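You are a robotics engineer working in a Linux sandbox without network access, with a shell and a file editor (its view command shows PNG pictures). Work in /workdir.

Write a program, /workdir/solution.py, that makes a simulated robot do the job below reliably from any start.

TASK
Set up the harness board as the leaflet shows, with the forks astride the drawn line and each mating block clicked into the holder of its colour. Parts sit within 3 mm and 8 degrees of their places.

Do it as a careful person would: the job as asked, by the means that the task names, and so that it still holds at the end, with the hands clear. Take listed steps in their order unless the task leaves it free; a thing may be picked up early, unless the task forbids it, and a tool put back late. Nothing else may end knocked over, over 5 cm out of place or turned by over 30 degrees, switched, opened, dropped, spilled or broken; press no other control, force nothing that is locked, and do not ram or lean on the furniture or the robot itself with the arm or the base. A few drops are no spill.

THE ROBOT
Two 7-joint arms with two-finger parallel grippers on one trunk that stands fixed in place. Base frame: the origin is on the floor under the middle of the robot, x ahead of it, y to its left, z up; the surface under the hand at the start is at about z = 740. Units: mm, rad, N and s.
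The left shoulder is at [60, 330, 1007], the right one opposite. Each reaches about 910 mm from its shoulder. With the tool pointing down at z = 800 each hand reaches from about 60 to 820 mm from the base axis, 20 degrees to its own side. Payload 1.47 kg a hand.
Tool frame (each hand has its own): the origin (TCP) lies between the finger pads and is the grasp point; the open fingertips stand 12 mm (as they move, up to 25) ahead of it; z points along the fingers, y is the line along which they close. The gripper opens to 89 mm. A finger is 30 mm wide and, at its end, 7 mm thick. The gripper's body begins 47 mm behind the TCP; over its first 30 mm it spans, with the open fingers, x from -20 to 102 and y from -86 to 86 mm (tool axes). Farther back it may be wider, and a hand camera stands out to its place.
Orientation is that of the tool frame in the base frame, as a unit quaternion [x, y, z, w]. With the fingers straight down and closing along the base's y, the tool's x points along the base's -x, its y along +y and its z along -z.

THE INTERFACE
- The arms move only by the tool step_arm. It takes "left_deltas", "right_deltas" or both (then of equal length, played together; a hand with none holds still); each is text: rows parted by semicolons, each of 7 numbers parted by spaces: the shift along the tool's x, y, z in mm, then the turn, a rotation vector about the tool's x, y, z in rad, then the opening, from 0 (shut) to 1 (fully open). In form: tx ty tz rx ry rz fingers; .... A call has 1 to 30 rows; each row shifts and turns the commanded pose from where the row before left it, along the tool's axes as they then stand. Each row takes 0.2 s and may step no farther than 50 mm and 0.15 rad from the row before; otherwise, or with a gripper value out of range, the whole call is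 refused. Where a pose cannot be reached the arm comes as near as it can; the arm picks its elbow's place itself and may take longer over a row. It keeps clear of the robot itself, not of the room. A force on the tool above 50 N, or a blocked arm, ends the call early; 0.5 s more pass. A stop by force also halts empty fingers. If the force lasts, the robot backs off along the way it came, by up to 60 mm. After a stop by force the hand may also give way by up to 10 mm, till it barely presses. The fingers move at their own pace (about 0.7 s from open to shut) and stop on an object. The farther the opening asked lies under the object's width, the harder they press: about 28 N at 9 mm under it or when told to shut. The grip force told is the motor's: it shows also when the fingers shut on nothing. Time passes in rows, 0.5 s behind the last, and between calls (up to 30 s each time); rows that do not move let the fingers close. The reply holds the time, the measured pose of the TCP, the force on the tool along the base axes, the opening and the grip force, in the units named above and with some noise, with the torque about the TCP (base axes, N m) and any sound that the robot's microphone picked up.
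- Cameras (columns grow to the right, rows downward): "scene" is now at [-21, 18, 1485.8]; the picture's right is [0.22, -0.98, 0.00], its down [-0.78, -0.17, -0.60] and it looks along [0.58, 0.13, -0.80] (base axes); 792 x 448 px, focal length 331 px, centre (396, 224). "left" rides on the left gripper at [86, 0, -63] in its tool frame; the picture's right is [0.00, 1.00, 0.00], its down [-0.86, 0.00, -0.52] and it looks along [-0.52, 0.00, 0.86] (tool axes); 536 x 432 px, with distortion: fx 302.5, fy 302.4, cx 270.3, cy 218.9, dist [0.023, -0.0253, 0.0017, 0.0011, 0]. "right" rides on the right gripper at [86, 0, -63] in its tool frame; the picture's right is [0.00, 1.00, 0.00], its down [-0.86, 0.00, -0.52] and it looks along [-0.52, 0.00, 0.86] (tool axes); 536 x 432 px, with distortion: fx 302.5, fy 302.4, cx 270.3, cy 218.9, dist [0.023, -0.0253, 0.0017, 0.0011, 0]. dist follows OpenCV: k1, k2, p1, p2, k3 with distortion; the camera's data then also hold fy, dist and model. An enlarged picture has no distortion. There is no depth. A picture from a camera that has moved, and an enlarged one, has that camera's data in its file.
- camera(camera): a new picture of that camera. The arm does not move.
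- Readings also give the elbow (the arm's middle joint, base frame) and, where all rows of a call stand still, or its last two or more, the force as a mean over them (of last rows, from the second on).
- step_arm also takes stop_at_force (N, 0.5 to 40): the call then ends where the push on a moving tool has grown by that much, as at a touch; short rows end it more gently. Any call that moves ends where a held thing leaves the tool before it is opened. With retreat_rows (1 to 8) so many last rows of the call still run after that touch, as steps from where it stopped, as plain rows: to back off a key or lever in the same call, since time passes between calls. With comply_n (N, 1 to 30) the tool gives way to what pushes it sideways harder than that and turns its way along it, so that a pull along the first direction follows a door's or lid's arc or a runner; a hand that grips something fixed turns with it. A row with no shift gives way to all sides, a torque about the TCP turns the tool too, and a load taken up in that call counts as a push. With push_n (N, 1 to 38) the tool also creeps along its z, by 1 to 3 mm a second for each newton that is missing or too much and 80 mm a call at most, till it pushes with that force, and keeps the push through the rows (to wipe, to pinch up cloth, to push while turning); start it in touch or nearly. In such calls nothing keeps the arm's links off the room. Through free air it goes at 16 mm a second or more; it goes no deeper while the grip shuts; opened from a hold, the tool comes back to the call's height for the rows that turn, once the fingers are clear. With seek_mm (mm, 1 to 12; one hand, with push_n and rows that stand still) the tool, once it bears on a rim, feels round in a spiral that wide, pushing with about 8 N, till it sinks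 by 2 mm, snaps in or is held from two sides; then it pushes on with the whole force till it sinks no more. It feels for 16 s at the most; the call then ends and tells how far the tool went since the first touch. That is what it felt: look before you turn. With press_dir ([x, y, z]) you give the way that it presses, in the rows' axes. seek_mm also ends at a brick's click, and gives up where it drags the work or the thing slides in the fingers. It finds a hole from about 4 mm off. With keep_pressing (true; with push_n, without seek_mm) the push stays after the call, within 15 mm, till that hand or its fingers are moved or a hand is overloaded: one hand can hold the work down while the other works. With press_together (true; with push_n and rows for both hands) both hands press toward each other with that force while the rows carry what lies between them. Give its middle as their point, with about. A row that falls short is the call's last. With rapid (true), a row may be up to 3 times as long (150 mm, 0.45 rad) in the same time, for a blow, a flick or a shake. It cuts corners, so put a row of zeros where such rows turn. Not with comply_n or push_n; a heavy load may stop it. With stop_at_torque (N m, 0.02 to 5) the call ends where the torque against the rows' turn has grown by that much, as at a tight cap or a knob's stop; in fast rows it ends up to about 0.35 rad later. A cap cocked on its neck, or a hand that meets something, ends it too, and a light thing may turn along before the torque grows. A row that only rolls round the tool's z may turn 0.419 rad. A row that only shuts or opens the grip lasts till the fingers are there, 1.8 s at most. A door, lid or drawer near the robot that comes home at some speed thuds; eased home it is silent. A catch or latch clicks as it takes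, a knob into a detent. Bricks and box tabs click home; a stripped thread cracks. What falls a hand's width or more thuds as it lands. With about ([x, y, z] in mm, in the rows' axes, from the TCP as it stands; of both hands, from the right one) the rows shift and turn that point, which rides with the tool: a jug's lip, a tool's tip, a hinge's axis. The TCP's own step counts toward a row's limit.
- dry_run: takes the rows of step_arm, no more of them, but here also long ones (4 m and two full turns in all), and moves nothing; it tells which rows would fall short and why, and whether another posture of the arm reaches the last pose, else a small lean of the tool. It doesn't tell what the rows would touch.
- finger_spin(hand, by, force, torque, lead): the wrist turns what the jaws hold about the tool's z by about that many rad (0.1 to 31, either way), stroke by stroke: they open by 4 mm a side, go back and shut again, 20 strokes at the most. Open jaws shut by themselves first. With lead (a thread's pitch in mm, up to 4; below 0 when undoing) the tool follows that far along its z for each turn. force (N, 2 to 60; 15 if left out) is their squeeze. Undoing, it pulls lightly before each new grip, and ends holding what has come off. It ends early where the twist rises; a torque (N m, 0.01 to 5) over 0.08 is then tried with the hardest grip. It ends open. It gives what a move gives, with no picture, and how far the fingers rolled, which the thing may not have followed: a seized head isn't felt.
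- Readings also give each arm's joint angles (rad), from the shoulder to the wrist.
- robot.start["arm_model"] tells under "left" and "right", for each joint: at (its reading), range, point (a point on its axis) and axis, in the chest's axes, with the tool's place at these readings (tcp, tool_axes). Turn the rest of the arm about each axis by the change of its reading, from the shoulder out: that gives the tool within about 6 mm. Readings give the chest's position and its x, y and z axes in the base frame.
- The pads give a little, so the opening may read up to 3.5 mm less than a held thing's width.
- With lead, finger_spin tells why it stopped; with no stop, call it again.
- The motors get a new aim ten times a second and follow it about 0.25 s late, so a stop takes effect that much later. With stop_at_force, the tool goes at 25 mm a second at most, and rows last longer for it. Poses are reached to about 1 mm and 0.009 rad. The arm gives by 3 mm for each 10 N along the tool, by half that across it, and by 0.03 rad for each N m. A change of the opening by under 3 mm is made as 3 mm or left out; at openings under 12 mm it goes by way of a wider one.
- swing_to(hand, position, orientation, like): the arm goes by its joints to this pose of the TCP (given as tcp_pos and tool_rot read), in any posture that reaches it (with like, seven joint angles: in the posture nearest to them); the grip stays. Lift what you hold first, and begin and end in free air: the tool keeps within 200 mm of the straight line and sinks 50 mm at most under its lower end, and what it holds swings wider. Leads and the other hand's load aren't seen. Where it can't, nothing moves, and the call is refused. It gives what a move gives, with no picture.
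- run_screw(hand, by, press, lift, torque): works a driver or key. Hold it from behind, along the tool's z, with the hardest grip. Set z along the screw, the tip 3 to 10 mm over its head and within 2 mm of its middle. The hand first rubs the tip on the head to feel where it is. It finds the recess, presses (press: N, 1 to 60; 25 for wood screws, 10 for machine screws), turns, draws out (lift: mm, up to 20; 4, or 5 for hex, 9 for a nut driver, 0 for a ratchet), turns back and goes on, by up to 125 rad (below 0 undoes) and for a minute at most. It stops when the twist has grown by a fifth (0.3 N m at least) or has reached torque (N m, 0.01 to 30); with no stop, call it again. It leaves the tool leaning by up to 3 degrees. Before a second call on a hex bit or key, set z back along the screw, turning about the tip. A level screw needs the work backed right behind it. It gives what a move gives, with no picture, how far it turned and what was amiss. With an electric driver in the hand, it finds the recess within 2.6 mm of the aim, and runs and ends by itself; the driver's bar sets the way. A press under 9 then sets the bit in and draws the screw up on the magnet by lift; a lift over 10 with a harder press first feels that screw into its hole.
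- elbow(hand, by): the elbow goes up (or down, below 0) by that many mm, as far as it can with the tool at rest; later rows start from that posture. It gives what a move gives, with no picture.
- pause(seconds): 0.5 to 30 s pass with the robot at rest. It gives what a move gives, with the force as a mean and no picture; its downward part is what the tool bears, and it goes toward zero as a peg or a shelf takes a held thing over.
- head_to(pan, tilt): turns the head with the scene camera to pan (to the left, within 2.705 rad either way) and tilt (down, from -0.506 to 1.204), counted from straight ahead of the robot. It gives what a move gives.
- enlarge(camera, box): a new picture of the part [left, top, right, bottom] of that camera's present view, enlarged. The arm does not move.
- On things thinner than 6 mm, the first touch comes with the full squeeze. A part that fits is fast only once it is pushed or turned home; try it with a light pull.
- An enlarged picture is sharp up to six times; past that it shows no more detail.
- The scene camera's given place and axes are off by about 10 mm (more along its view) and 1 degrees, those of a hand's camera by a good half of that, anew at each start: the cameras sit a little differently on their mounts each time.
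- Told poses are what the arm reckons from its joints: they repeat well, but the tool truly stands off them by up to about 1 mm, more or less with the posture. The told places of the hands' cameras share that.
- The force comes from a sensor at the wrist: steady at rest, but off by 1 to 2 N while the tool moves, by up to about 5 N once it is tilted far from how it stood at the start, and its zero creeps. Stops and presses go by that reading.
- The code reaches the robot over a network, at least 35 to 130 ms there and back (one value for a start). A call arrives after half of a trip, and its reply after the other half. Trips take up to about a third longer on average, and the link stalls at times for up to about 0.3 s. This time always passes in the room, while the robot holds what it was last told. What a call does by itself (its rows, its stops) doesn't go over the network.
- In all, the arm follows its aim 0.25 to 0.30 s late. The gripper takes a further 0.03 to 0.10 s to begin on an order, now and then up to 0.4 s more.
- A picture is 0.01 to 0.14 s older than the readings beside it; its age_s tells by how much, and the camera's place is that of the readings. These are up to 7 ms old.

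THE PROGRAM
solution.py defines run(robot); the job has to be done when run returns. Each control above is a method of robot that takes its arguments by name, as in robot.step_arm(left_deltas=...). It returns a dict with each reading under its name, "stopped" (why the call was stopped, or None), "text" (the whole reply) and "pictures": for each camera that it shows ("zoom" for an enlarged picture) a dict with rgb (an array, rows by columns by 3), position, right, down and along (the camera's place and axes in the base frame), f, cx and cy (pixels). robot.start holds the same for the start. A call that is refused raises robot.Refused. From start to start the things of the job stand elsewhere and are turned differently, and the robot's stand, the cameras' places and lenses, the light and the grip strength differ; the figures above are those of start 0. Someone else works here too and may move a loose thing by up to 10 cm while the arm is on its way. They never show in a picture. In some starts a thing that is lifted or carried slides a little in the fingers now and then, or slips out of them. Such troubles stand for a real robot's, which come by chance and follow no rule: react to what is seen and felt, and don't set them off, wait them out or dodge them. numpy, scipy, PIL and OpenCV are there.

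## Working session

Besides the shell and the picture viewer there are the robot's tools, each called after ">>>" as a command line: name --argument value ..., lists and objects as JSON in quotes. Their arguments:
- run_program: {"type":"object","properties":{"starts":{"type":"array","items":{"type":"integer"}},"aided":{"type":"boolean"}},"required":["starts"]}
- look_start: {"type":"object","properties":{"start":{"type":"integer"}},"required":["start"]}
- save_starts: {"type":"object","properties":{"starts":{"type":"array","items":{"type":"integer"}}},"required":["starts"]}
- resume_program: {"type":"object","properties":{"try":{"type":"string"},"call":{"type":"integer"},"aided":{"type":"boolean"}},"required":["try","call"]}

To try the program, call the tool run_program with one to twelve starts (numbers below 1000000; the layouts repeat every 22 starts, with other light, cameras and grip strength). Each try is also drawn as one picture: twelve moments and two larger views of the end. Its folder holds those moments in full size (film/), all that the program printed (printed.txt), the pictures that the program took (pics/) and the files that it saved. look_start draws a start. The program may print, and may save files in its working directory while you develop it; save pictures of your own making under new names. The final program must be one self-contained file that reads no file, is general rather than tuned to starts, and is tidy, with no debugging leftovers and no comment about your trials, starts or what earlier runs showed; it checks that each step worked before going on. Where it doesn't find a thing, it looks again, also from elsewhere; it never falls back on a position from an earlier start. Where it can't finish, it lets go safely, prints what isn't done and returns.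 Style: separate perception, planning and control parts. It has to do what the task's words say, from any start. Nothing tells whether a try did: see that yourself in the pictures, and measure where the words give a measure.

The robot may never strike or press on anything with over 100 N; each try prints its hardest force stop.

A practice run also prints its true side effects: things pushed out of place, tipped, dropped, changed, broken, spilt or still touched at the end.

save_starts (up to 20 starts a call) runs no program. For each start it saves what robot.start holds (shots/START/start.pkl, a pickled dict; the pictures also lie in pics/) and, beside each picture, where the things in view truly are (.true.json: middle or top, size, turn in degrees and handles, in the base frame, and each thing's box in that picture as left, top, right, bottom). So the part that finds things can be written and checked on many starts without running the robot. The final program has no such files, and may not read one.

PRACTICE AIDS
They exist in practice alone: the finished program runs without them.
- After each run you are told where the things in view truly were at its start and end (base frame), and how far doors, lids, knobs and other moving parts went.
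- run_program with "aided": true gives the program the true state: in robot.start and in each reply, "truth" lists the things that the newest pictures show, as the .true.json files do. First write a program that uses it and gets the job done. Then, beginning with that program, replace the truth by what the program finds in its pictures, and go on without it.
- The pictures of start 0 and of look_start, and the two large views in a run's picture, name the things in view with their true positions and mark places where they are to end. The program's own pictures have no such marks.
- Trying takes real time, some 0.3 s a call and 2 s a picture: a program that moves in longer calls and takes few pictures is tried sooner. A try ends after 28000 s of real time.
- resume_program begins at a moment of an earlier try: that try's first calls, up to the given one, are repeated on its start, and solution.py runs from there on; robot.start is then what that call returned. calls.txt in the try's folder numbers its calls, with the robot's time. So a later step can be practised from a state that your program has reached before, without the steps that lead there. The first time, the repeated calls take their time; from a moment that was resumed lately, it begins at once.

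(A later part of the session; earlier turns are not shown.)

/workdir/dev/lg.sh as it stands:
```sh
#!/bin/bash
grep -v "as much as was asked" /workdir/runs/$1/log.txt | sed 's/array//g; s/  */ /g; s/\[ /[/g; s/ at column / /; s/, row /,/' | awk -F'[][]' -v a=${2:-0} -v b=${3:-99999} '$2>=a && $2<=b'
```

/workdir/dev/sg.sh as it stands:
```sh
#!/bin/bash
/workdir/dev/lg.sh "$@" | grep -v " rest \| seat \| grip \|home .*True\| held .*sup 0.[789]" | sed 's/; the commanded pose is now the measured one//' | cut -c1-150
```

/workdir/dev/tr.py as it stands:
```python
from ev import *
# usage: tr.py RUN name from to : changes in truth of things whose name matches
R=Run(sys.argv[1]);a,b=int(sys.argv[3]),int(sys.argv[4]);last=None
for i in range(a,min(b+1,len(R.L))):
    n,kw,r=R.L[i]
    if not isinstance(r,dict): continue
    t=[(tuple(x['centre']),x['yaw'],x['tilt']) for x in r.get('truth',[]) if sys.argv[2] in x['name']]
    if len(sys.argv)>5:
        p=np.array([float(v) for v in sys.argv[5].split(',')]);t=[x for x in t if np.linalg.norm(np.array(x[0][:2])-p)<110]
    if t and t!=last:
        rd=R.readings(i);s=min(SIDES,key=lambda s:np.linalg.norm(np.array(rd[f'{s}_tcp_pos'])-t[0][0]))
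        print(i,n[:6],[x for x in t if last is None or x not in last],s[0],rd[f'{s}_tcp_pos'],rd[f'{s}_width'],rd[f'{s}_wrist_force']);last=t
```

```bash
cd /workdir; export OMP_NUM_THREADS=1 OPENBLAS_NUM_THREADS=1; dev/sg.sh 024_start65 | grep -v "PUSH.*short -\?[0-2]\.\|feel 3\| held " | head -50; python dev/tr.py 024_start65 post 120 150 750,180 | cut -c1-200
```

```text
[62] SURVEY [586.5 90.3 760. -0. -0. -90. ] 15 parts, 15 loose
[62] PLAN post [578.2 427. 770.8] post 2,0 left w 20 tilt -0>0 final cost 1.2
[83] PLAN post [429.6 408.3 770.8] post 0,0 left w 20 tilt 0>-0 final cost 1.3
[105] PLAN post [774.9 326.1 770.8] post 4,2 left w 20 tilt -13>-13 final cost 1.6
[126] PLAN post [751. 182.9 770.8] post 2,2 left w 20 tilt -13>-13 final cost 1.7
[137] SETBACK the left hand was stopped as it rose
[196] SURVEY [586.4 90.1 760. -0. -0. -90. ] 15 parts, 12 loose
[196] PLAN none
[196] SETBACK no post can be taken
[252] SURVEY [586.4 90.2 760. -0. -0. -90. ] 15 parts, 12 loose
[252] PLAN none
[252] SETBACK no post can be taken
[309] SURVEY [586.6 90.3 760. -0. -0. -90. ] 15 parts, 12 loose
[309] PLAN none
[309] SETBACK no post can be taken
[366] SURVEY [586.3 90.1 760. -0. -0. -90. ] 15 parts, 12 loose
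[366] PLAN none
[366] PLAN fork [426. 135.6 770.9] fork 5,1 left w 26 tilt -0>-0 final cost 0.9
[388] PLAN fork [453.2 64.5 770.9] fork 2,1 left w 26 tilt 0>0 final cost 0.8
[408] PLAN fork [345. 131.9 771. ] fork 3,2 right w 26 tilt -0>0 final cost 1.0
[433] PLAN fork [418.6 213.7 770.9] fork 4,3 right w 26 tilt 0>0 final cost 1.0
[451] feel 12 left 7.9
[454] PLAN fork [415.3 291.2 770.9] fork 1,2 left w 26 tilt 0>0 final cost 1.0
[478] PLAN holder [755.4 -279.9 754.9] blue holder 6,0.5 right w 56 tilt -0>-0 final cost 1.2
[502] PLAN holder [370.6 -36. 755. ] green holder 4.5,4 left w 56 tilt -0>-0 final cost 0.8
[528] PLAN holder [669.5 -278.3 754.9] red holder 0,2.5 right w 56 tilt -13>-13 final cost 1.8
[553] PLAN block [389. -120.7 748.9] blue block 6,0.5 right w 28 tilt 64>-26 final cost 4.8
[576] PLAN block [586.8 -237.2 748.9] green block 4.5,4 right w 28 tilt -26>64 [375. 0. 740.] cost 6.1
[593] SETBACK the right hand met something
[655] SURVEY [586.5 90. 760. -0. -0. -90. ] 15 parts, 3 loose
[655] PLAN none
[655] PLAN block [361.8 32.2 748.9] green block 4.5,4 right w 28 tilt 64>-26 final cost 4.2
[678] PLAN none
[678] SETBACK no block can be taken
[737] SURVEY [586.3 90.2 760. -0. -0. -90. ] 15 parts, 2 loose
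[737] PLAN none
[737] PLAN none
[737] SETBACK no block can be taken
[793] SURVEY [586.3 90.2 760. -0. -0. -90.1] 15 parts, 2 loose
[793] PLAN none
[793] PLAN none
[793] SETBACK no block can be taken
[850] SURVEY [586.5 90.2 760. -0. -0. -90. ] 15 parts, 2 loose
[850] PLAN none
[850] PLAN none
120 step_a [((667.0, 210.0, 776.0), 90.0, 0), ((752.0, 183.0, 770.0), -3.0, 0), ((667.0, 130.0, 776.0), 87.0, 0)] l [587.0, 51.0, 830.3] 19.1 [-0.2, -0.4, -0.4]
136 step_a [((751.0, 184.0, 771.0), -3.0, 1)] l [750.8, 182.8, 799.2] 19.1 [-0.8, -0.6, -0.4]
137 step_a [((753.0, 120.0, 750.0), 110.0, 89)] l [750.4, 182.6, 879.3] 7.4 [-0.6, -0.3, -0.4]
138 step_a [((755.0, 114.0, 750.0), 108.0, 89)] l [750.4, 182.5, 879.2] 26.9 [-0.6, -0.2, -0.6]
```

View /workdir/runs/024_start65/film.png

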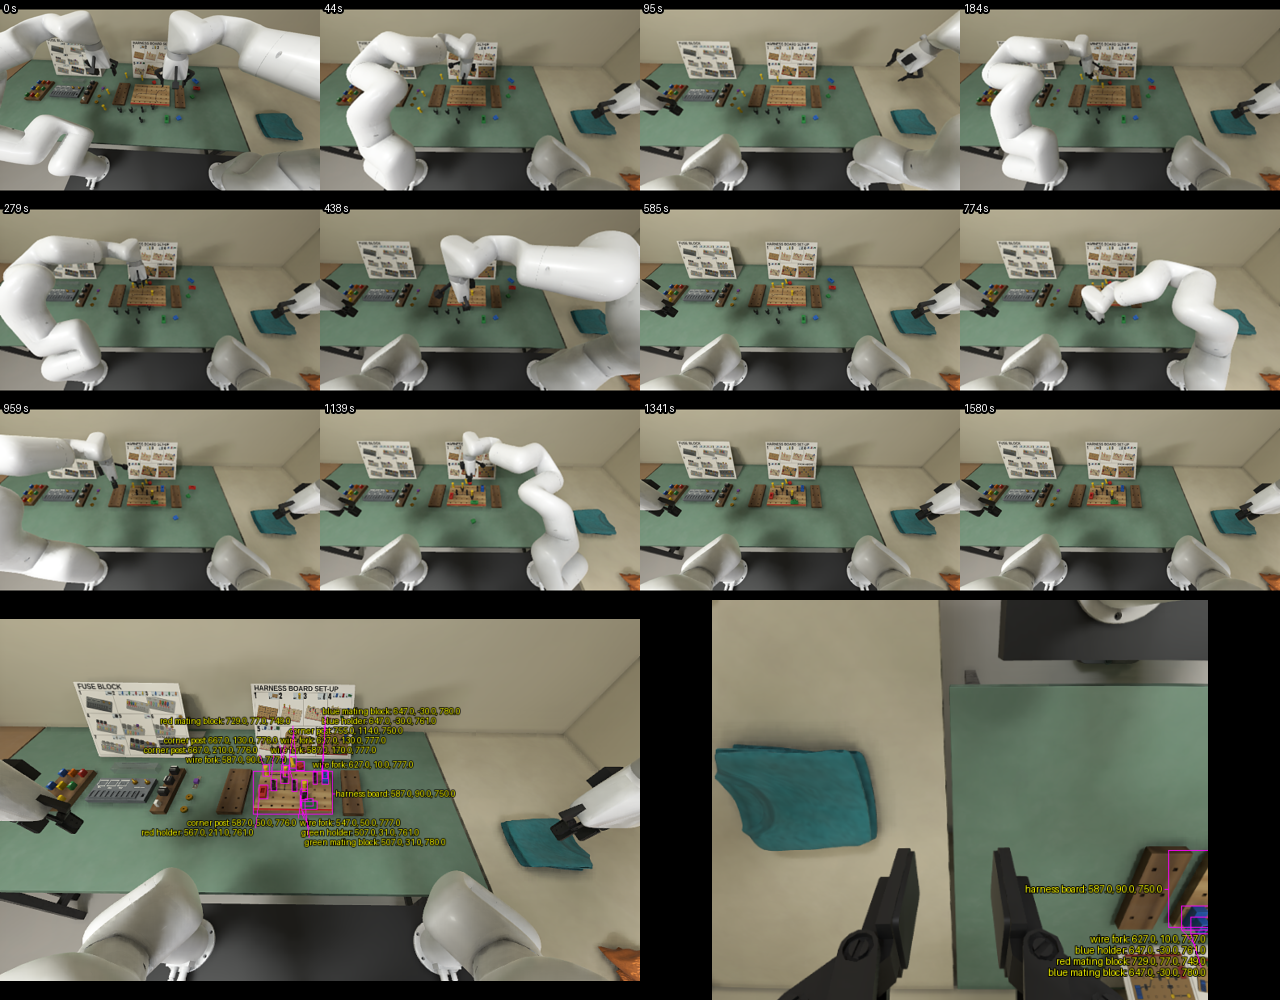

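```bash
cd /workdir; wc -l dev/src/*.py; cat dev/build.sh; ls; ls tries 2>/dev/null | tail -20
```

```text
   143 dev/src/00_head.py
   184 dev/src/10_models.py
    66 dev/src/15_kin.py
   312 dev/src/20_vision.py
   104 dev/src/22_board.py
   205 dev/src/24_parts.py
   108 dev/src/26_map.py
   165 dev/src/28_closeup.py
   140 dev/src/40_space.py
   242 dev/src/44_grasps.py
   116 dev/src/48_bench.py
   198 dev/src/60_control.py
   307 dev/src/70_job.py
  2290 total
#!/bin/bash
# usage: build.sh [extra files appended]; writes dev/lib.py always, solution.py with extras
cd /workdir
cat dev/src/*.py > dev/lib.py
if [ "$1" = "final" ]; then cp dev/lib.py solution.py; elif [ -n "$1" ]; then cat dev/lib.py "$@" > solution.py; fi
dev
pics
runs
shots
solution.py
start0
```

```bash
cd /workdir; cat dev/src/44_grasps.py
```

```text
# ======================================================================
# Planning: grasps, and the moves that bring a part to its seat
# ======================================================================

TILTS = (-40.0, 68.0)   # from the camera's side down to the camera's side up
TILT_LEEWAY = 6.0       # allowed beyond the limits once a part is in the hand
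PEG_IN_SIGHT = 5.0      # with more tilt, a post's flange hides its peg from the camera
OVER_FLOOR = 3.0        # least height of a fingertip over what a part rests on
CRUISE_Z = 832.0        # the hand and its load travel above this height
FINGER_PLAY = 7.0       # least gap that the open fingers leave around a part
BITES = ((29, 0.0), (13, 2.0))  # how deep a part goes between the fingers, and the cost of that
REGRASP = 3.0           # the cost of putting a part down and taking it again


@dataclass(frozen=True, eq=False)
class Grasp:
    tool: np.ndarray    # in the part's frame
    grip: Grip
    cost: float

    @property
    def opening(self):
        """The least opening at which the fingers pass the part."""
        return self.grip.span + FINGER_PLAY


def symmetric_turns(kind):
    return np.array([turn('z', angle) for angle in range(0, 360, kind.symmetry)])


def floors_of(kind):
    """The planes, as (up, height) in the part's frame, on which it rests or sits when home."""
    turns = [grip.frame for grip in kind.grips] if kind.round else symmetric_turns(kind)
    ups = [sign * turned[:3, :3] @ rest[2, :3] for rest in kind.rests for turned in turns
           for sign in ((1, -1) if kind.round else (1,))]
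    ups = np.unique(np.round(ups, 4) + 0.0, axis=0)
    return [(up, (kind.shape.corners @ up).min()) for up in ups] + [(np.array([0.0, 0.0, 1.0]), kind.depth)]


def best_bite(grip, axes, floors, depth):
    """The tool's pose with these axes at which the pads cover most of a grip's faces, and that area.

    The faces count up to depth mm behind the fingertips.
    """
    tip = fingertip(grip.width)
    face = np.array(list(product(*(np.arange(0.5 - half, half) for half in grip.half))))
    face = apply(inverse(axes) @ grip.frame, np.insert(face, 1, 0, axis=1))
    offsets = np.array(list(product(np.arange(-12, 12.1, 2), [0], np.arange(-45, 5, 0.5))))
    relative = face - offsets[:, None]
    on_pad = (np.abs(relative[..., 0]) < 15) & (relative[..., 2] < tip) & (relative[..., 2] > tip - depth)
    merits = on_pad.sum(1) - 0.3 * np.abs(offsets[:, 0]) + 0.1 * offsets[:, 2]
    corners = apply(axes, (box(16, 0, (tip, tip)) + offsets[:, None]).reshape(-1, 3))
    for up, height in floors:
        merits[(corners @ up).reshape(len(offsets), -1).min(1) < height + OVER_FLOOR] = 0
    return axes @ shift(*offsets[merits.argmax()]), merits.max()


@lru_cache(maxsize=None)
def grasps_of(kind):
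    """The grasps that work between any two ways of resting or sitting."""
    grasps, floors = [], floors_of(kind)
    for grip, angle in product(kind.grips, np.arange(28) * 90 / 7):
        axes = grip.frame @ turn('y', angle)
        if grip.at_foot and abs(axes[2, 2]) > 0.3:
            continue
        facing = [(up, height) for up, height in floors
                  if up @ axes[:3, 2] < -np.cos(np.radians(TILTS[1])) and abs(up @ axes[:3, 1]) < 0.1]
        bites = []
        for (depth, extra), pair in product(BITES, combinations_with_replacement(facing, 2)):
            tool, area = best_bite(grip, axes, pair, depth)
            if area > 50 and all(apart(tool, other)[0] > (3 if extra else 0.1) for other, _ in bites):
                bites.append((tool, 150 / area + extra + 3 * grip.at_foot))
        grasps += [Grasp(tool @ turn('z', flip), grip, cost) for tool, cost in bites for flip in (0, 180)]
    return grasps


@lru_cache(maxsize=None)
def gripping_points(grip):
    """Points on the fingers, open and shut, and on the rest of the hand."""
    opening = grip.span + FINGER_PLAY
    fingers = finger_pieces(opening) + finger_pieces(grip.width)[::4]
    return (np.vstack([surface_points(piece, 8) for piece in fingers]),
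            np.vstack([surface_points(piece, 16) for piece in housing_pieces(opening)]))


def room_for_hand(grip, tools, space):
    fingers, housing = gripping_points(grip)
    return np.minimum(space.clearance(tools, fingers, 1.5), space.clearance(tools, housing, 4) - 2)


def tilt_of(tools):
    return np.degrees(np.arctan2(tools[..., 2, 0], -tools[..., 2, 2]))


def upright_enough(tools, leeway=False):
    tilts, extra = tilt_of(tools), TILT_LEEWAY * leeway
    return (tilts > TILTS[0] - extra) & (tilts < TILTS[1] + extra) & (np.abs(tools[..., 2, 1]) < 0.4)


def free_spots(space, count):
    """Places on the table with room around them, well apart and within easy reach."""
    places = np.array(list(product(range(270, 700, 15), range(-450, 451, 15), [TABLE_Z + 2])), float)
    room = space.room(places).astype(float)
    merit = np.where(room > 40, np.minimum(room, 100) - 0.08 * np.abs(places[:, :2] - (420, 0)).sum(1), -np.inf)
    spots = []
    while len(spots) < count and np.isfinite(merit.max()):
        spots.append(places[merit.argmax(), :2])
        merit[np.linalg.norm(places[:, :2] - spots[-1], axis=1) < 120] = -np.inf
    return spots


@dataclass
class Move:
    """One arm holds a part in a grasp and brings it to a pose: its seat or a stop on the table."""
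    cost: float
    side: str
    grasp: Grasp
    goal: np.ndarray
    final: bool


class Errand:
    """The ways of bringing a part to a seat: directly, or after one or two stops on the table.

    Without a seat, the part is only to be put out of the way. Shunned are the tool poses
    that have been tried and didn't get a part seated.
    """

    def __init__(self, part, seat_pose, space, shunned):
        self.kind, self.space, self.shunned = part.kind, space, shunned
        self.seating = seat_pose is not None
        self.spin = np.eye(4)
        if self.kind.round and abs(part.pose[2, 2]) < 0.9:
            self.spin = turn('z', np.degrees(np.arctan2(part.pose[2, 1], part.pose[2, 0])))
        self.grasps = [Grasp(self.spin @ grasp.tool, grasp.grip, grasp.cost) for grasp in grasps_of(self.kind)]
        if self.seating:
            self.stages = [(seat_pose @ symmetric_turns(self.kind), 0.0)]
        else:
            self.stages = [self._stops]

    def _holding(self, side, grasps, poses, fine=False, leeway=False):
        """What it costs (grasps, poses) to hold the part at each pose; fine work wants an upright hand."""
        tools = poses[None] @ np.array([grasp.tool for grasp in grasps])[:, None]
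        costs = np.where(upright_enough(tools, leeway), 0.0, np.inf)
        costs += (tilt_of(tools) / (28 if fine else 70)) ** 2 + (tools[..., 2, 1] / 0.15) ** 2
        if fine:
            costs += [[4 * grasp.grip.edge_on] for grasp in grasps]
            costs[(tilt_of(tools) > PEG_IN_SIGHT + TILT_LEEWAY * leeway) & self.kind.round] = np.inf
        for tool in self.shunned:
            costs += 2.5 * (np.abs(tools - tool) < (0.15, 0.15, 0.15, 15)).all((-1, -2))
        open_ = np.isfinite(costs)
        costs[open_] += 0.5 * best_postures(side, tools[open_], self.space, leeway=leeway)[1]
        for grip in {grasp.grip for grasp in grasps}:
            open_ = np.isfinite(costs) & np.array([grasp.grip is grip for grasp in grasps])[:, None]
            room = room_for_hand(grip, tools[open_], self.space)
            costs[open_] += np.where(room >= 2 - leeway, 12 / np.maximum(room, 2) ** 1.3, np.inf)
        open_ = np.isfinite(costs)
        hovers = shift(z=CRUISE_Z - TABLE_Z) @ tools[open_]
        costs[open_] += 0.1 * best_postures(side, hovers, self.space, leeway=leeway)[1]
        return costs

    @cached_property
    def _stops(self):
        """Poses on the table, upright or lying, and the risk that the part topples at each."""
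        lying = [self.kind.rests[1] @ turned @ inverse(self.spin) for turned in symmetric_turns(self.kind)]
        if self.kind is FORK:
            lying += [self.kind.rests[2] @ turned for turned in symmetric_turns(self.kind)]
        spots = free_spots(self.space, 8)
        places = [(UPRIGHT, spot) for spot in spots] + list(product(lying, spots[:4]))
        stops = np.array([resting(self.kind, rest, yaw, *spot, TABLE_Z) for rest, spot in places
                          for yaw in range(0, 360, 30)]).reshape(-1, 4, 4)
        return stops, 3.0 * self.kind.top_heavy * (stops[:, 2, 2] > 0.9)

    def _stage(self, stage):
        """The goals that lie so many moves from the seat, and what it costs to go on from each."""
        if stage == len(self.stages):
            stops, risks = self._stops
            worth = np.full(len(stops), np.inf)
            for side in SIDES:
                moves = sorted(self._onward(side, self.grasps, stage - 1), key=lambda move: move.cost)
                for rest in np.unique(stops[:, 2, :3].round(2), axis=0):
                    alike = np.abs(stops[:, 2, :3] - rest).max(1) < 0.01
                    usable = [move for move in moves if upright_enough(stops[alike][0] @ move.grasp.tool)][:16]
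                    if usable:
                        costs = self._holding(side, [move.grasp for move in usable], stops[alike])
                        worth[alike] = np.minimum(worth[alike], (costs.T + [move.cost for move in usable]).min(1))
            open_ = np.isfinite(worth)
            self.stages.append((stops[open_], (worth + risks)[open_] + REGRASP))
        return self.stages[stage]

    def _onward(self, side, grasps, stage, leeway=False):
        """For each grasp that has one, the best move to a goal of a stage."""
        goals, worth = self._stage(stage)
        if not grasps or not len(goals):
            return []
        final = self.seating and stage == 0
        costs = self._holding(side, grasps, goals, final, leeway) + worth
        return [Move(row.min() + grasp.cost, side, grasp, goals[row.argmin()], final)
                for grasp, row in zip(grasps, costs) if np.isfinite(row.min())]

    def _best(self, starts, stops, leeway=False):
        """The cheapest move, given what it costs each arm to get each grasp."""
        best = None
        for stage in range(1 + stops * self.seating):
            if best is not None and best.cost < 4 + stage * (REGRASP + 1.5):
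                break
            for side, costs in starts.items():
                for move in self._onward(side, sorted(costs, key=costs.get)[:80], stage, leeway):
                    move.cost += costs[move.grasp]
                    if best is None or move.cost < best.cost:
                        best = move
        return best

    def ease(self, where):
        """The least cost of getting hold of the part at this pose."""
        return min(self._holding(side, self.grasps, where[None]).min() for side in SIDES)

    def from_rest(self, where, stops=2, extra=lambda side, tool: 0):
        """The best first move for the part at this pose, or None."""
        starts = {}
        for side in SIDES:
            costs = self._holding(side, self.grasps, where[None])[:, 0]
            starts[side] = {grasp: cost + extra(side, where @ grasp.tool)
                            for grasp, cost in zip(self.grasps, costs) if np.isfinite(cost)}
        return self._best(starts, stops)

    def from_hand(self, side, grasp):
        """The best move for the part as an arm holds it, or None."""
        return self._best({side: {grasp: 1.0}}, 2, leeway=True)


def hover_over(tool, cloud):
    """The pose straight above a tool pose at which the hand and its load clear all parts."""
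    return shift(z=max(45.0, CRUISE_Z - apply(tool, cloud)[:, 2].min())) @ tool


def is_near(tool, other):
    """Whether a short straight move leads from one tool pose to the other."""
    distance, angle = apart(tool, other)
    return distance < 20 and angle < 20
```

```bash
cd /workdir; cat dev/src/48_bench.py
```

```text
def suits(part, seat):
    return part.kind is seat.kind and part.colour == seat.colour


def parts_besides(parts):
    """The (kind, colour) of each part that the leaflet needs besides these."""
    needed = [(seat.kind, seat.colour) for step in leaflet_steps() for seat in step]
    for part in parts:
        needed.remove((part.kind, part.colour))
    return needed


@dataclass
class Bench:
    """What is known of the bench."""
    board: np.ndarray
    parts: list
    heights: np.ndarray
    racks: np.ndarray
    shunned: list

    def space(self, *left_out):
        solids = [(part.kind.shape, part.pose) for part in self.parts if part not in left_out]
        return Space(self.heights, solids + [(BOARD, self.board)])

    def move_board(self, board):
        self.board = board
        for part in self.parts:
            if part.seat is not None:
                part.pose = board @ part.seat.pose

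    def loose_parts(self):
        return [part for part in self.parts if part.seat is None]

    def open_seats(self, seats):
        return [seat for seat in seats if all(part.seat is not seat for part in self.parts)]

    def ready_seats(self, seats):
        """The open seats, less those of blocks whose holder isn't in place."""
        holders = [part.colour for part in self.parts if part.kind is HOLDER and part.seat is not None]
        return [seat for seat in self.open_seats(seats) if seat.kind is not BLOCK or seat.colour in holders]

    def still_seated(self, board, views):
        """The seated parts that the views still show, on the board as it now lies."""
        self.move_board(board)
        return [part for part in self.parts if part.seat is not None
                and sum(is_gone(part, view) for view in views) < 2]

    def adopt_those_in_place(self, parts):
        """Count as seated the parts that stand in their holes already."""
        for part, seat in product(parts, sum(leaflet_steps()[:3], [])):
            offsets = [apart(part.pose @ turned, self.board @ seat.pose) for turned in symmetric_turns(seat.kind)]
            if suits(part, seat) and self.open_seats([seat]) and any(
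                    distance < 4 and (angle < 15 or seat.kind.round) for distance, angle in offsets):
                part.seat = seat
        self.move_board(self.board)

    def doubt_holder(self, seat):
        """Have the holder under a block's seat sought anew."""
        for part in self.parts:
            if seat.kind is BLOCK and part.kind is HOLDER and part.colour == seat.colour:
                part.seat = None

    def height_in_sight(self, part, goal, eye):
        """The least height over its goal at which nothing hides a part from an eye that rises with it."""
        for height in range(part.kind.depth + 9, 88, 8):
            raised = apply(shift(z=height), np.vstack([eye, apply(goal, part.kind.shape.corners) - (0, 0, 3)]))
            if not any(other.hides(raised[0], raised[1:]) for other in self.parts if other is not part):
                break
        return height

    def remoteness(self, seat):
        return min(np.linalg.norm((self.board @ seat.pose)[:2, 3] - SHOULDER[side][:2]) for side in SIDES)

    def errand(self, part, seat):
        return Errand(part, None if seat is None else self.board @ seat.pose, self.space(part), self.shunned)

    def hemmed_in(self):
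        """The loose parts that will be hard to get at once the posts and the forks stand."""
        standing = [Part(seat.kind, seat.colour, self.board @ seat.pose)
                    for seat in self.open_seats(sum(leaflet_steps()[:2], []))]
        later = replace(self, parts=self.parts + standing)
        return [part for part in self.loose_parts()
                if any(np.linalg.norm(part.middle - other.middle) < 150 for other in standing)
                and later.errand(part, None).ease(part.pose) > max(3.5, self.errand(part, None).ease(part.pose) + 1)]


def plan_next(bench, seats):
    """The part to take next, the seat that it is meant for and the first move; or None.

    The remotest seat is served first, while the board is still clear. A part that lies on the board,
    would be hemmed in or is next to one that can't be taken is put out of the way (its seat is None).
    """
    def cheapest(parts, seat):
        errands = {part: bench.errand(part, seat) for part in parts}
        best = None
        for stops in (0, 2):
            for part, errand in errands.items():
                move = errand.from_rest(part.pose, stops) if best is None or best[2].cost > 8 or not stops else None
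                if move is not None and (best is None or move.cost < best[2].cost):
                    best = part, seat, move
        return best

    loose = bench.loose_parts()
    on_board = [part for part in loose if (np.abs(apply(inverse(bench.board), part.corners)[:, :2])
                                           < np.subtract(BOARD_HALF, 8)).all(1).any()]
    urgent = on_board or bench.hemmed_in()
    seats = sorted(seats, key=bench.remoteness, reverse=True)
    wishes = [([part for part in urgent if suits(part, seat)], seat) for seat in seats] + [(urgent, None)]
    wishes += [([part for part in loose if suits(part, seat)], seat) for seat in seats]
    needed = [part for part in loose if any(suits(part, seat) for seat in seats)]
    wishes += [([part for part in loose if any(0 < np.linalg.norm(part.middle - other.middle) < 110
                                               for other in needed)], None)]
    return next(filter(None, (cheapest(parts, seat) for parts, seat in wishes)), None)
```

```bash
cd /workdir; cat dev/src/70_job.py
```

```text
# ======================================================================
# The job
# ======================================================================

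PARKED = {side: tool_pose((230, 520 * SIGN[side], 1080)) for side in SIDES}
MOST_SETBACKS = 20
MOST_MOVES = 70
SAG = 0.8       # how far the tool goes on after a gentle touch
# Shifts along the line of sight and turns that are tried in turn when a part misses its seat.
DITHERS = ((0, 0), (0, 0), (0, 5), (1.8, 0), (0, -5), (-1.8, 0), (3.5, 0), (-3.5, 0))


def board_stations(side, board):
    """What the hand's camera is to look at, as (target, distance, heading, tilt)."""
    ahead = bearing(side, board[:3, 3])
    return [(board[:3, 3], distance, ahead + SIGN[side] * heading, tilt)
            for distance, heading, tilt in ((260, 70, 10), (300, 0, -5), (260, -70, 10), (280, -130, 25))]


def survey_stations(side, board, round_):
    """Stations that cover an arm's half of the bench; they differ from round to round."""
    random = np.random.default_rng(round_)
    stations = []
    for x, y, heading, tilt in ((450, 430, -45, 0), (600, 430, -90, 15), (750, 150, -45, 0),
                                (330, 0, 90, 0), (600, 300, 135, 0), (750, 300, 135, 15)):
        x, y, heading = (x, y, heading) + min(round_, 1) * random.uniform(-1, 1, 3) * (50, 50, 30)
        stations.append((np.array([x, y * SIGN[side], TABLE_Z]), 400, heading * SIGN[side], tilt))
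    return stations[:3] + board_stations(side, board) + stations[3:]


class Job:
    def __init__(self, robot):
        self.head = Head(robot)
        self.arms = {side: Arm(robot, side) for side in SIDES}
        self.rough = np.full(MAP.size, 900, np.float32)
        self.bench = None
        self.surveys = self.moves = 0
        self.dead_ends = Counter()
        self.aim = None
        self.shunned = []

    # ---- Looking over the bench

    @property
    def busy_arm(self):
        return next((arm for arm in self.arms.values() if arm.hold is not None), None)

    @property
    def held(self):
        return [arm.hold.part for arm in self.arms.values() if arm.hold is not None]

    def space(self):
        return Space(self.rough) if self.bench is None else self.bench.space(*self.held)

    def park(self, *sides):
        for side in sides:
            if apart(self.arms[side].tool, PARKED[side])[0] > 10:
                self.arms[side].travel(PARKED[side], self.space())

    def overview(self):
        """The board's rough pose and rough heights, from the head."""
        for pan in (0.0, 0.3, -0.3):
            self.head.turn_to(pan, 0.92)
            wide = self.head.look()
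            board, share = match_board(wide)
            if share > 0.35:
                halves = [self.head.look_closely(box((250, 950), y, (740, 800))) for y in ((-620, 20), (-20, 620))]
                return board, rough_heights([wide] + halves)
        raise Setback('the board is not in sight')

    def tour(self, arm, stations, space):
        """The views from those of the stations that the arm can get to."""
        views = []
        for station in stations:
            tool = plan_viewpoint(arm.side, arm.camera.mount, *station, space, arm.cloud)
            if tool is not None and arm.route_to(tool, space) is not None:
                arm.travel(tool, space)
                views.append(arm.look())
        arm.travel(PARKED[arm.side], space)
        return views

    def survey(self):
        """Find the board, the parts and what else stands on the bench."""
        self.park(*SIDES)
        near, self.rough = self.overview()
        space, round_ = Space(self.rough), self.surveys
        self.surveys += 1
        views = [view for side, arm in self.arms.items()
                 for view in self.tour(arm, survey_stations(side, near, round_), space)]
        board = locate_board(views, near, [arm.camera for arm in self.arms.values() if self.bench is None])
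        if board is None:
            raise Setback('the views of the board disagree')
        seated = self.bench.still_seated(board, views) if self.bench else []
        loose = find_parts(views, board, parts_besides(seated + self.held), seated)
        heights, racks = map_heights(views, board, seated + loose, self.rough)
        self.bench = Bench(board, seated + loose + self.held, heights, racks, self.shunned)
        self.bench.adopt_those_in_place(loose)

    def look_for_changes(self, arm):
        """Take a picture and make sure that what it shows is still where it was."""
        view, bench = arm.look(), self.bench
        gone = [part for part in bench.parts if part not in self.held and is_gone(part, view)]
        if gone or wood_is_gone(view, bench.board, bench.racks):
            raise Setback('something on the bench has moved')

    def inspect(self):
        """Look at the board from several sides and make sure that all parts are still in it."""
        bench = self.bench
        self.park(*SIDES)
        arm = self.arms['left' if bench.board[1, 3] > 0 else 'right']
        views = self.tour(arm, board_stations(arm.side, bench.board), self.space())
        board = locate_board(views, bench.board)
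        if board is None or len(bench.still_seated(board, views)) < len(bench.parts) - len(bench.loose_parts()):
            raise Setback('the board is not as it was left')

    # ---- Taking a part

    def take(self, part, seat, move):
        for _ in range(4):
            arm = self.arms[move.side]
            self.park(*set(SIDES) - {move.side})
            self.aim = part.pose @ move.grasp.tool
            arm.set_opening(move.grasp.opening + FINGER_PLAY)
            arm.hover(self.aim, self.space())
            self.look_for_changes(arm)
            where = sight_resting(part, self.bench.parts, arm.look_at(part))
            if where is None:
                raise Setback(f'a {part.kind.name} is not where it was')
            part.pose = where
            move = self.bench.errand(part, seat).from_rest(where, extra=lambda side, tool: 3 * (
                side != arm.side or not is_near(tool, self.aim)))
            if move is None:
                raise Setback(f'a {part.kind.name} cannot be taken as it lies')
            if move.side == arm.side and is_near(where @ move.grasp.tool, self.aim):
                return self.grasp(arm, Hold(part, move.grasp, seat, where @ move.grasp.tool))
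        raise Setback(f'no grasp suits a {part.kind.name}')

    def grasp(self, arm, hold):
        part, grip, tool = hold.part, hold.grasp.grip, hold.picked_at
        room = room_for_hand(grip, tool[None], self.bench.space(part))[0]
        arm.set_opening(hold.grasp.opening + min(FINGER_PLAY, room - 2))
        arm.approach(hover_over(tool, arm.cloud))
        arm.approach(shift(z=6) @ tool)
        arm.approach(tool)
        arm.set_opening(grip.width - 12)
        arm.hold = hold
        if not arm.grips(grip):
            raise Setback(f'the fingers missed a {part.kind.name}')
        arm.rise()
        self.sight_load(arm, arm.look_at(part), grip.edge_on)

    def sight_load(self, arm, view, keep_distance):
        """Measure how the part sits in the fingers; its distance from the camera may be better known already."""
        part, grip = arm.hold.part, arm.hold.grasp.grip
        where = sight_held(part, grip, view) if arm.grips(grip) else None
        if where is None:
            raise BadHold(f'a {part.kind.name} has slipped')
        arm.find_load_at(as_far_as(part.pose, where, view.eye) if keep_distance else where)

    # ---- Putting it down or in

    def put(self, arm):
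        hold = arm.hold
        move = self.bench.errand(hold.part, hold.seat).from_hand(arm.side, hold.grasp)
        if move is None:
            raise BadHold(f'there is no way on with a {hold.part.kind.name}')
        if not move.final and hold.seat is not None:
            self.shunned.append(hold.picked_at)
        self.aim = move.goal @ hold.grasp.tool
        arm.hover(self.aim, self.space())
        self.look_for_changes(arm)
        if move.final:
            self.insert(arm, move.goal)
        else:
            self.set_down(arm, move.goal)

    def set_down(self, arm, goal):
        hold = arm.hold
        self.sight_load(arm, arm.look_at(hold.part), hold.grasp.grip.edge_on)
        tool = goal @ hold.grasp.tool
        arm.approach(hover_over(tool, arm.cloud))
        arm.approach(shift(z=6) @ tool)
        arm.feel_down(shift(z=-5) @ tool, 3)
        arm.let_go()
        hold.part.pose = goal
        arm.rise()

    def insert(self, arm, goal):
        hold = arm.hold
        part, seat, depth = hold.part, hold.seat, hold.part.kind.depth
        height = self.bench.height_in_sight(part, goal, (goal @ hold.grasp.tool @ arm.camera.mount)[:3, 3])
        for attempt, (farther, spin) in enumerate(DITHERS):
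            arm.approach(shift(z=height) @ goal @ hold.grasp.tool)
            view = arm.look_closely(apply(goal, box(45, 45, (depth, height + 36))))
            self.sight_load(arm, view, attempt > 0 or hold.grasp.grip.edge_on)
            goal = self.sight_goal(hold, view)
            eye = apply(inverse(arm.tool), view.eye[None])
            aside = farther * unit((goal[:3, 3] - view.eye) * (1, 1, 0))
            short = self.push_in(arm, shift(*aside) @ goal @ turn('z', spin) @ hold.grasp.tool)
            if arm.snapped if part.kind is BLOCK else short < depth / 2:
                return self.leave_in_seat(arm, goal)
            if short > depth - 6:
                arm.find_load_at(as_felt(part.pose, apply(arm.tool, eye)[0], short - depth))
        self.bench.doubt_holder(seat)
        raise BadHold(f'the {seat.name} does not go in')

    def sight_goal(self, hold, view):
        """The pose of the seat in a close view, turned as the part is."""
        where = sight_seat(hold.seat, self.bench.board, view, self.bench.parts)
        if where is None:
            self.bench.doubt_holder(hold.seat)
            raise Setback(f'the place of the {hold.seat.name} is not in sight')
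        return min(where @ symmetric_turns(hold.part.kind), key=lambda goal: apart(goal, hold.part.pose)[1])

    def push_in(self, arm, tool):
        """Lower the load to its seat, the more firmly the farther it enters; returns how far above it the load ends."""
        kind = arm.hold.part.kind
        arm.approach(shift(z=kind.depth + 5) @ tool)
        short = arm.feel_down(shift(z=-4) @ tool, 5) - 4 + SAG
        if short > (kind.depth - 3 if kind is BLOCK else 2.5):
            short = arm.feel_down(shift(z=-6) @ tool, 12) - 6 + SAG
        if kind is BLOCK and short < kind.depth - 3:
            for force in (30, 38):
                if not arm.snapped:
                    arm.feel_down(shift(z=-20) @ tool, force)
        return short

    def leave_in_seat(self, arm, goal):
        """Let go and, unless a snap has told so, make sure by sight that the part is home."""
        part, seat = arm.hold.part, arm.hold.seat
        arm.let_go()
        part.pose = goal
        arm.rise()
        if part.kind is not BLOCK and not is_home(part, self.bench.parts, arm.look_at(part)):
            raise Setback(f'the {seat.name} does not stand right')
        part.seat = seat

    # ---- Setbacks

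    def back_off(self, keep_load):
        """Get the hands clear of the bench; a load is kept through one setback at most."""
        for arm in self.arms.values():
            if arm.hold is not None and not arm.grips(arm.hold.grasp.grip):
                self.bench.parts.remove(arm.hold.part)
                arm.let_go()
            arm.rise()
            if arm.hold is not None:
                arm.hold.setbacks += 1
                if arm.hold.setbacks > 1 or not keep_load:
                    self.put_aside(arm)

    def put_aside(self, arm):
        """Put the load on a free part of the table or, failing that, on whatever is under it."""
        move = self.bench.errand(arm.hold.part, None).from_hand(arm.side, arm.hold.grasp)
        if move is not None and arm.hold.setbacks < 4:
            arm.hover(move.goal @ arm.hold.grasp.tool, self.space())
        height = apply(arm.tool, arm.cloud)[:, 2].min() - TABLE_Z
        if not arm.move(shift(z=15 - height) @ arm.tool, 3, stop_at_force=5):
            arm.feel_down(shift(z=-25) @ arm.tool, 3)
        arm.let_go()
        arm.rise()

    # ---- The whole

    def assemble(self):
        """Work through the leaflet; a step is left unfinished only after several fresh looks."""
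        for step in leaflet_steps():
            while (seats := self.bench.ready_seats(step)) and self.moves < MOST_MOVES:
                if self.busy_arm is None:
                    plan = plan_next(self.bench, seats)
                    if plan is None:
                        self.dead_ends[step[0].kind] += 1
                        if self.dead_ends[step[0].kind] > 3:
                            break
                        raise Setback(f'no {step[0].kind.name} can be taken')
                    self.moves += 1
                    self.take(*plan)
                self.put(self.busy_arm)
                self.aim = None

    def carry_out(self, troubles):
        """Do the job, looking over the bench anew after each setback, and end with the hands clear."""
        keep_load = True
        for rounds_left in range(MOST_SETBACKS, -4, -1):
            try:
                self.back_off(keep_load and rounds_left > 0)
                if rounds_left > 0:
                    self.survey()
                    self.assemble()
                    self.inspect()
                return self.park(*SIDES)
            except troubles as trouble:
                print(f'Setback: {trouble}.')
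                keep_load = not isinstance(trouble, BadHold)
                if self.aim is not None:
                    self.shunned.append(self.aim)
                self.aim = None


def run(robot):
    job = Job(robot)
    job.carry_out((Setback, robot.Refused, ValueError))
    seats = sum(leaflet_steps(), [])
    undone = job.bench.open_seats(seats) if job.bench else seats
    print('Not done: ' + '; '.join(seat.name for seat in undone) + '.' if undone else 'The board is set up.')
```

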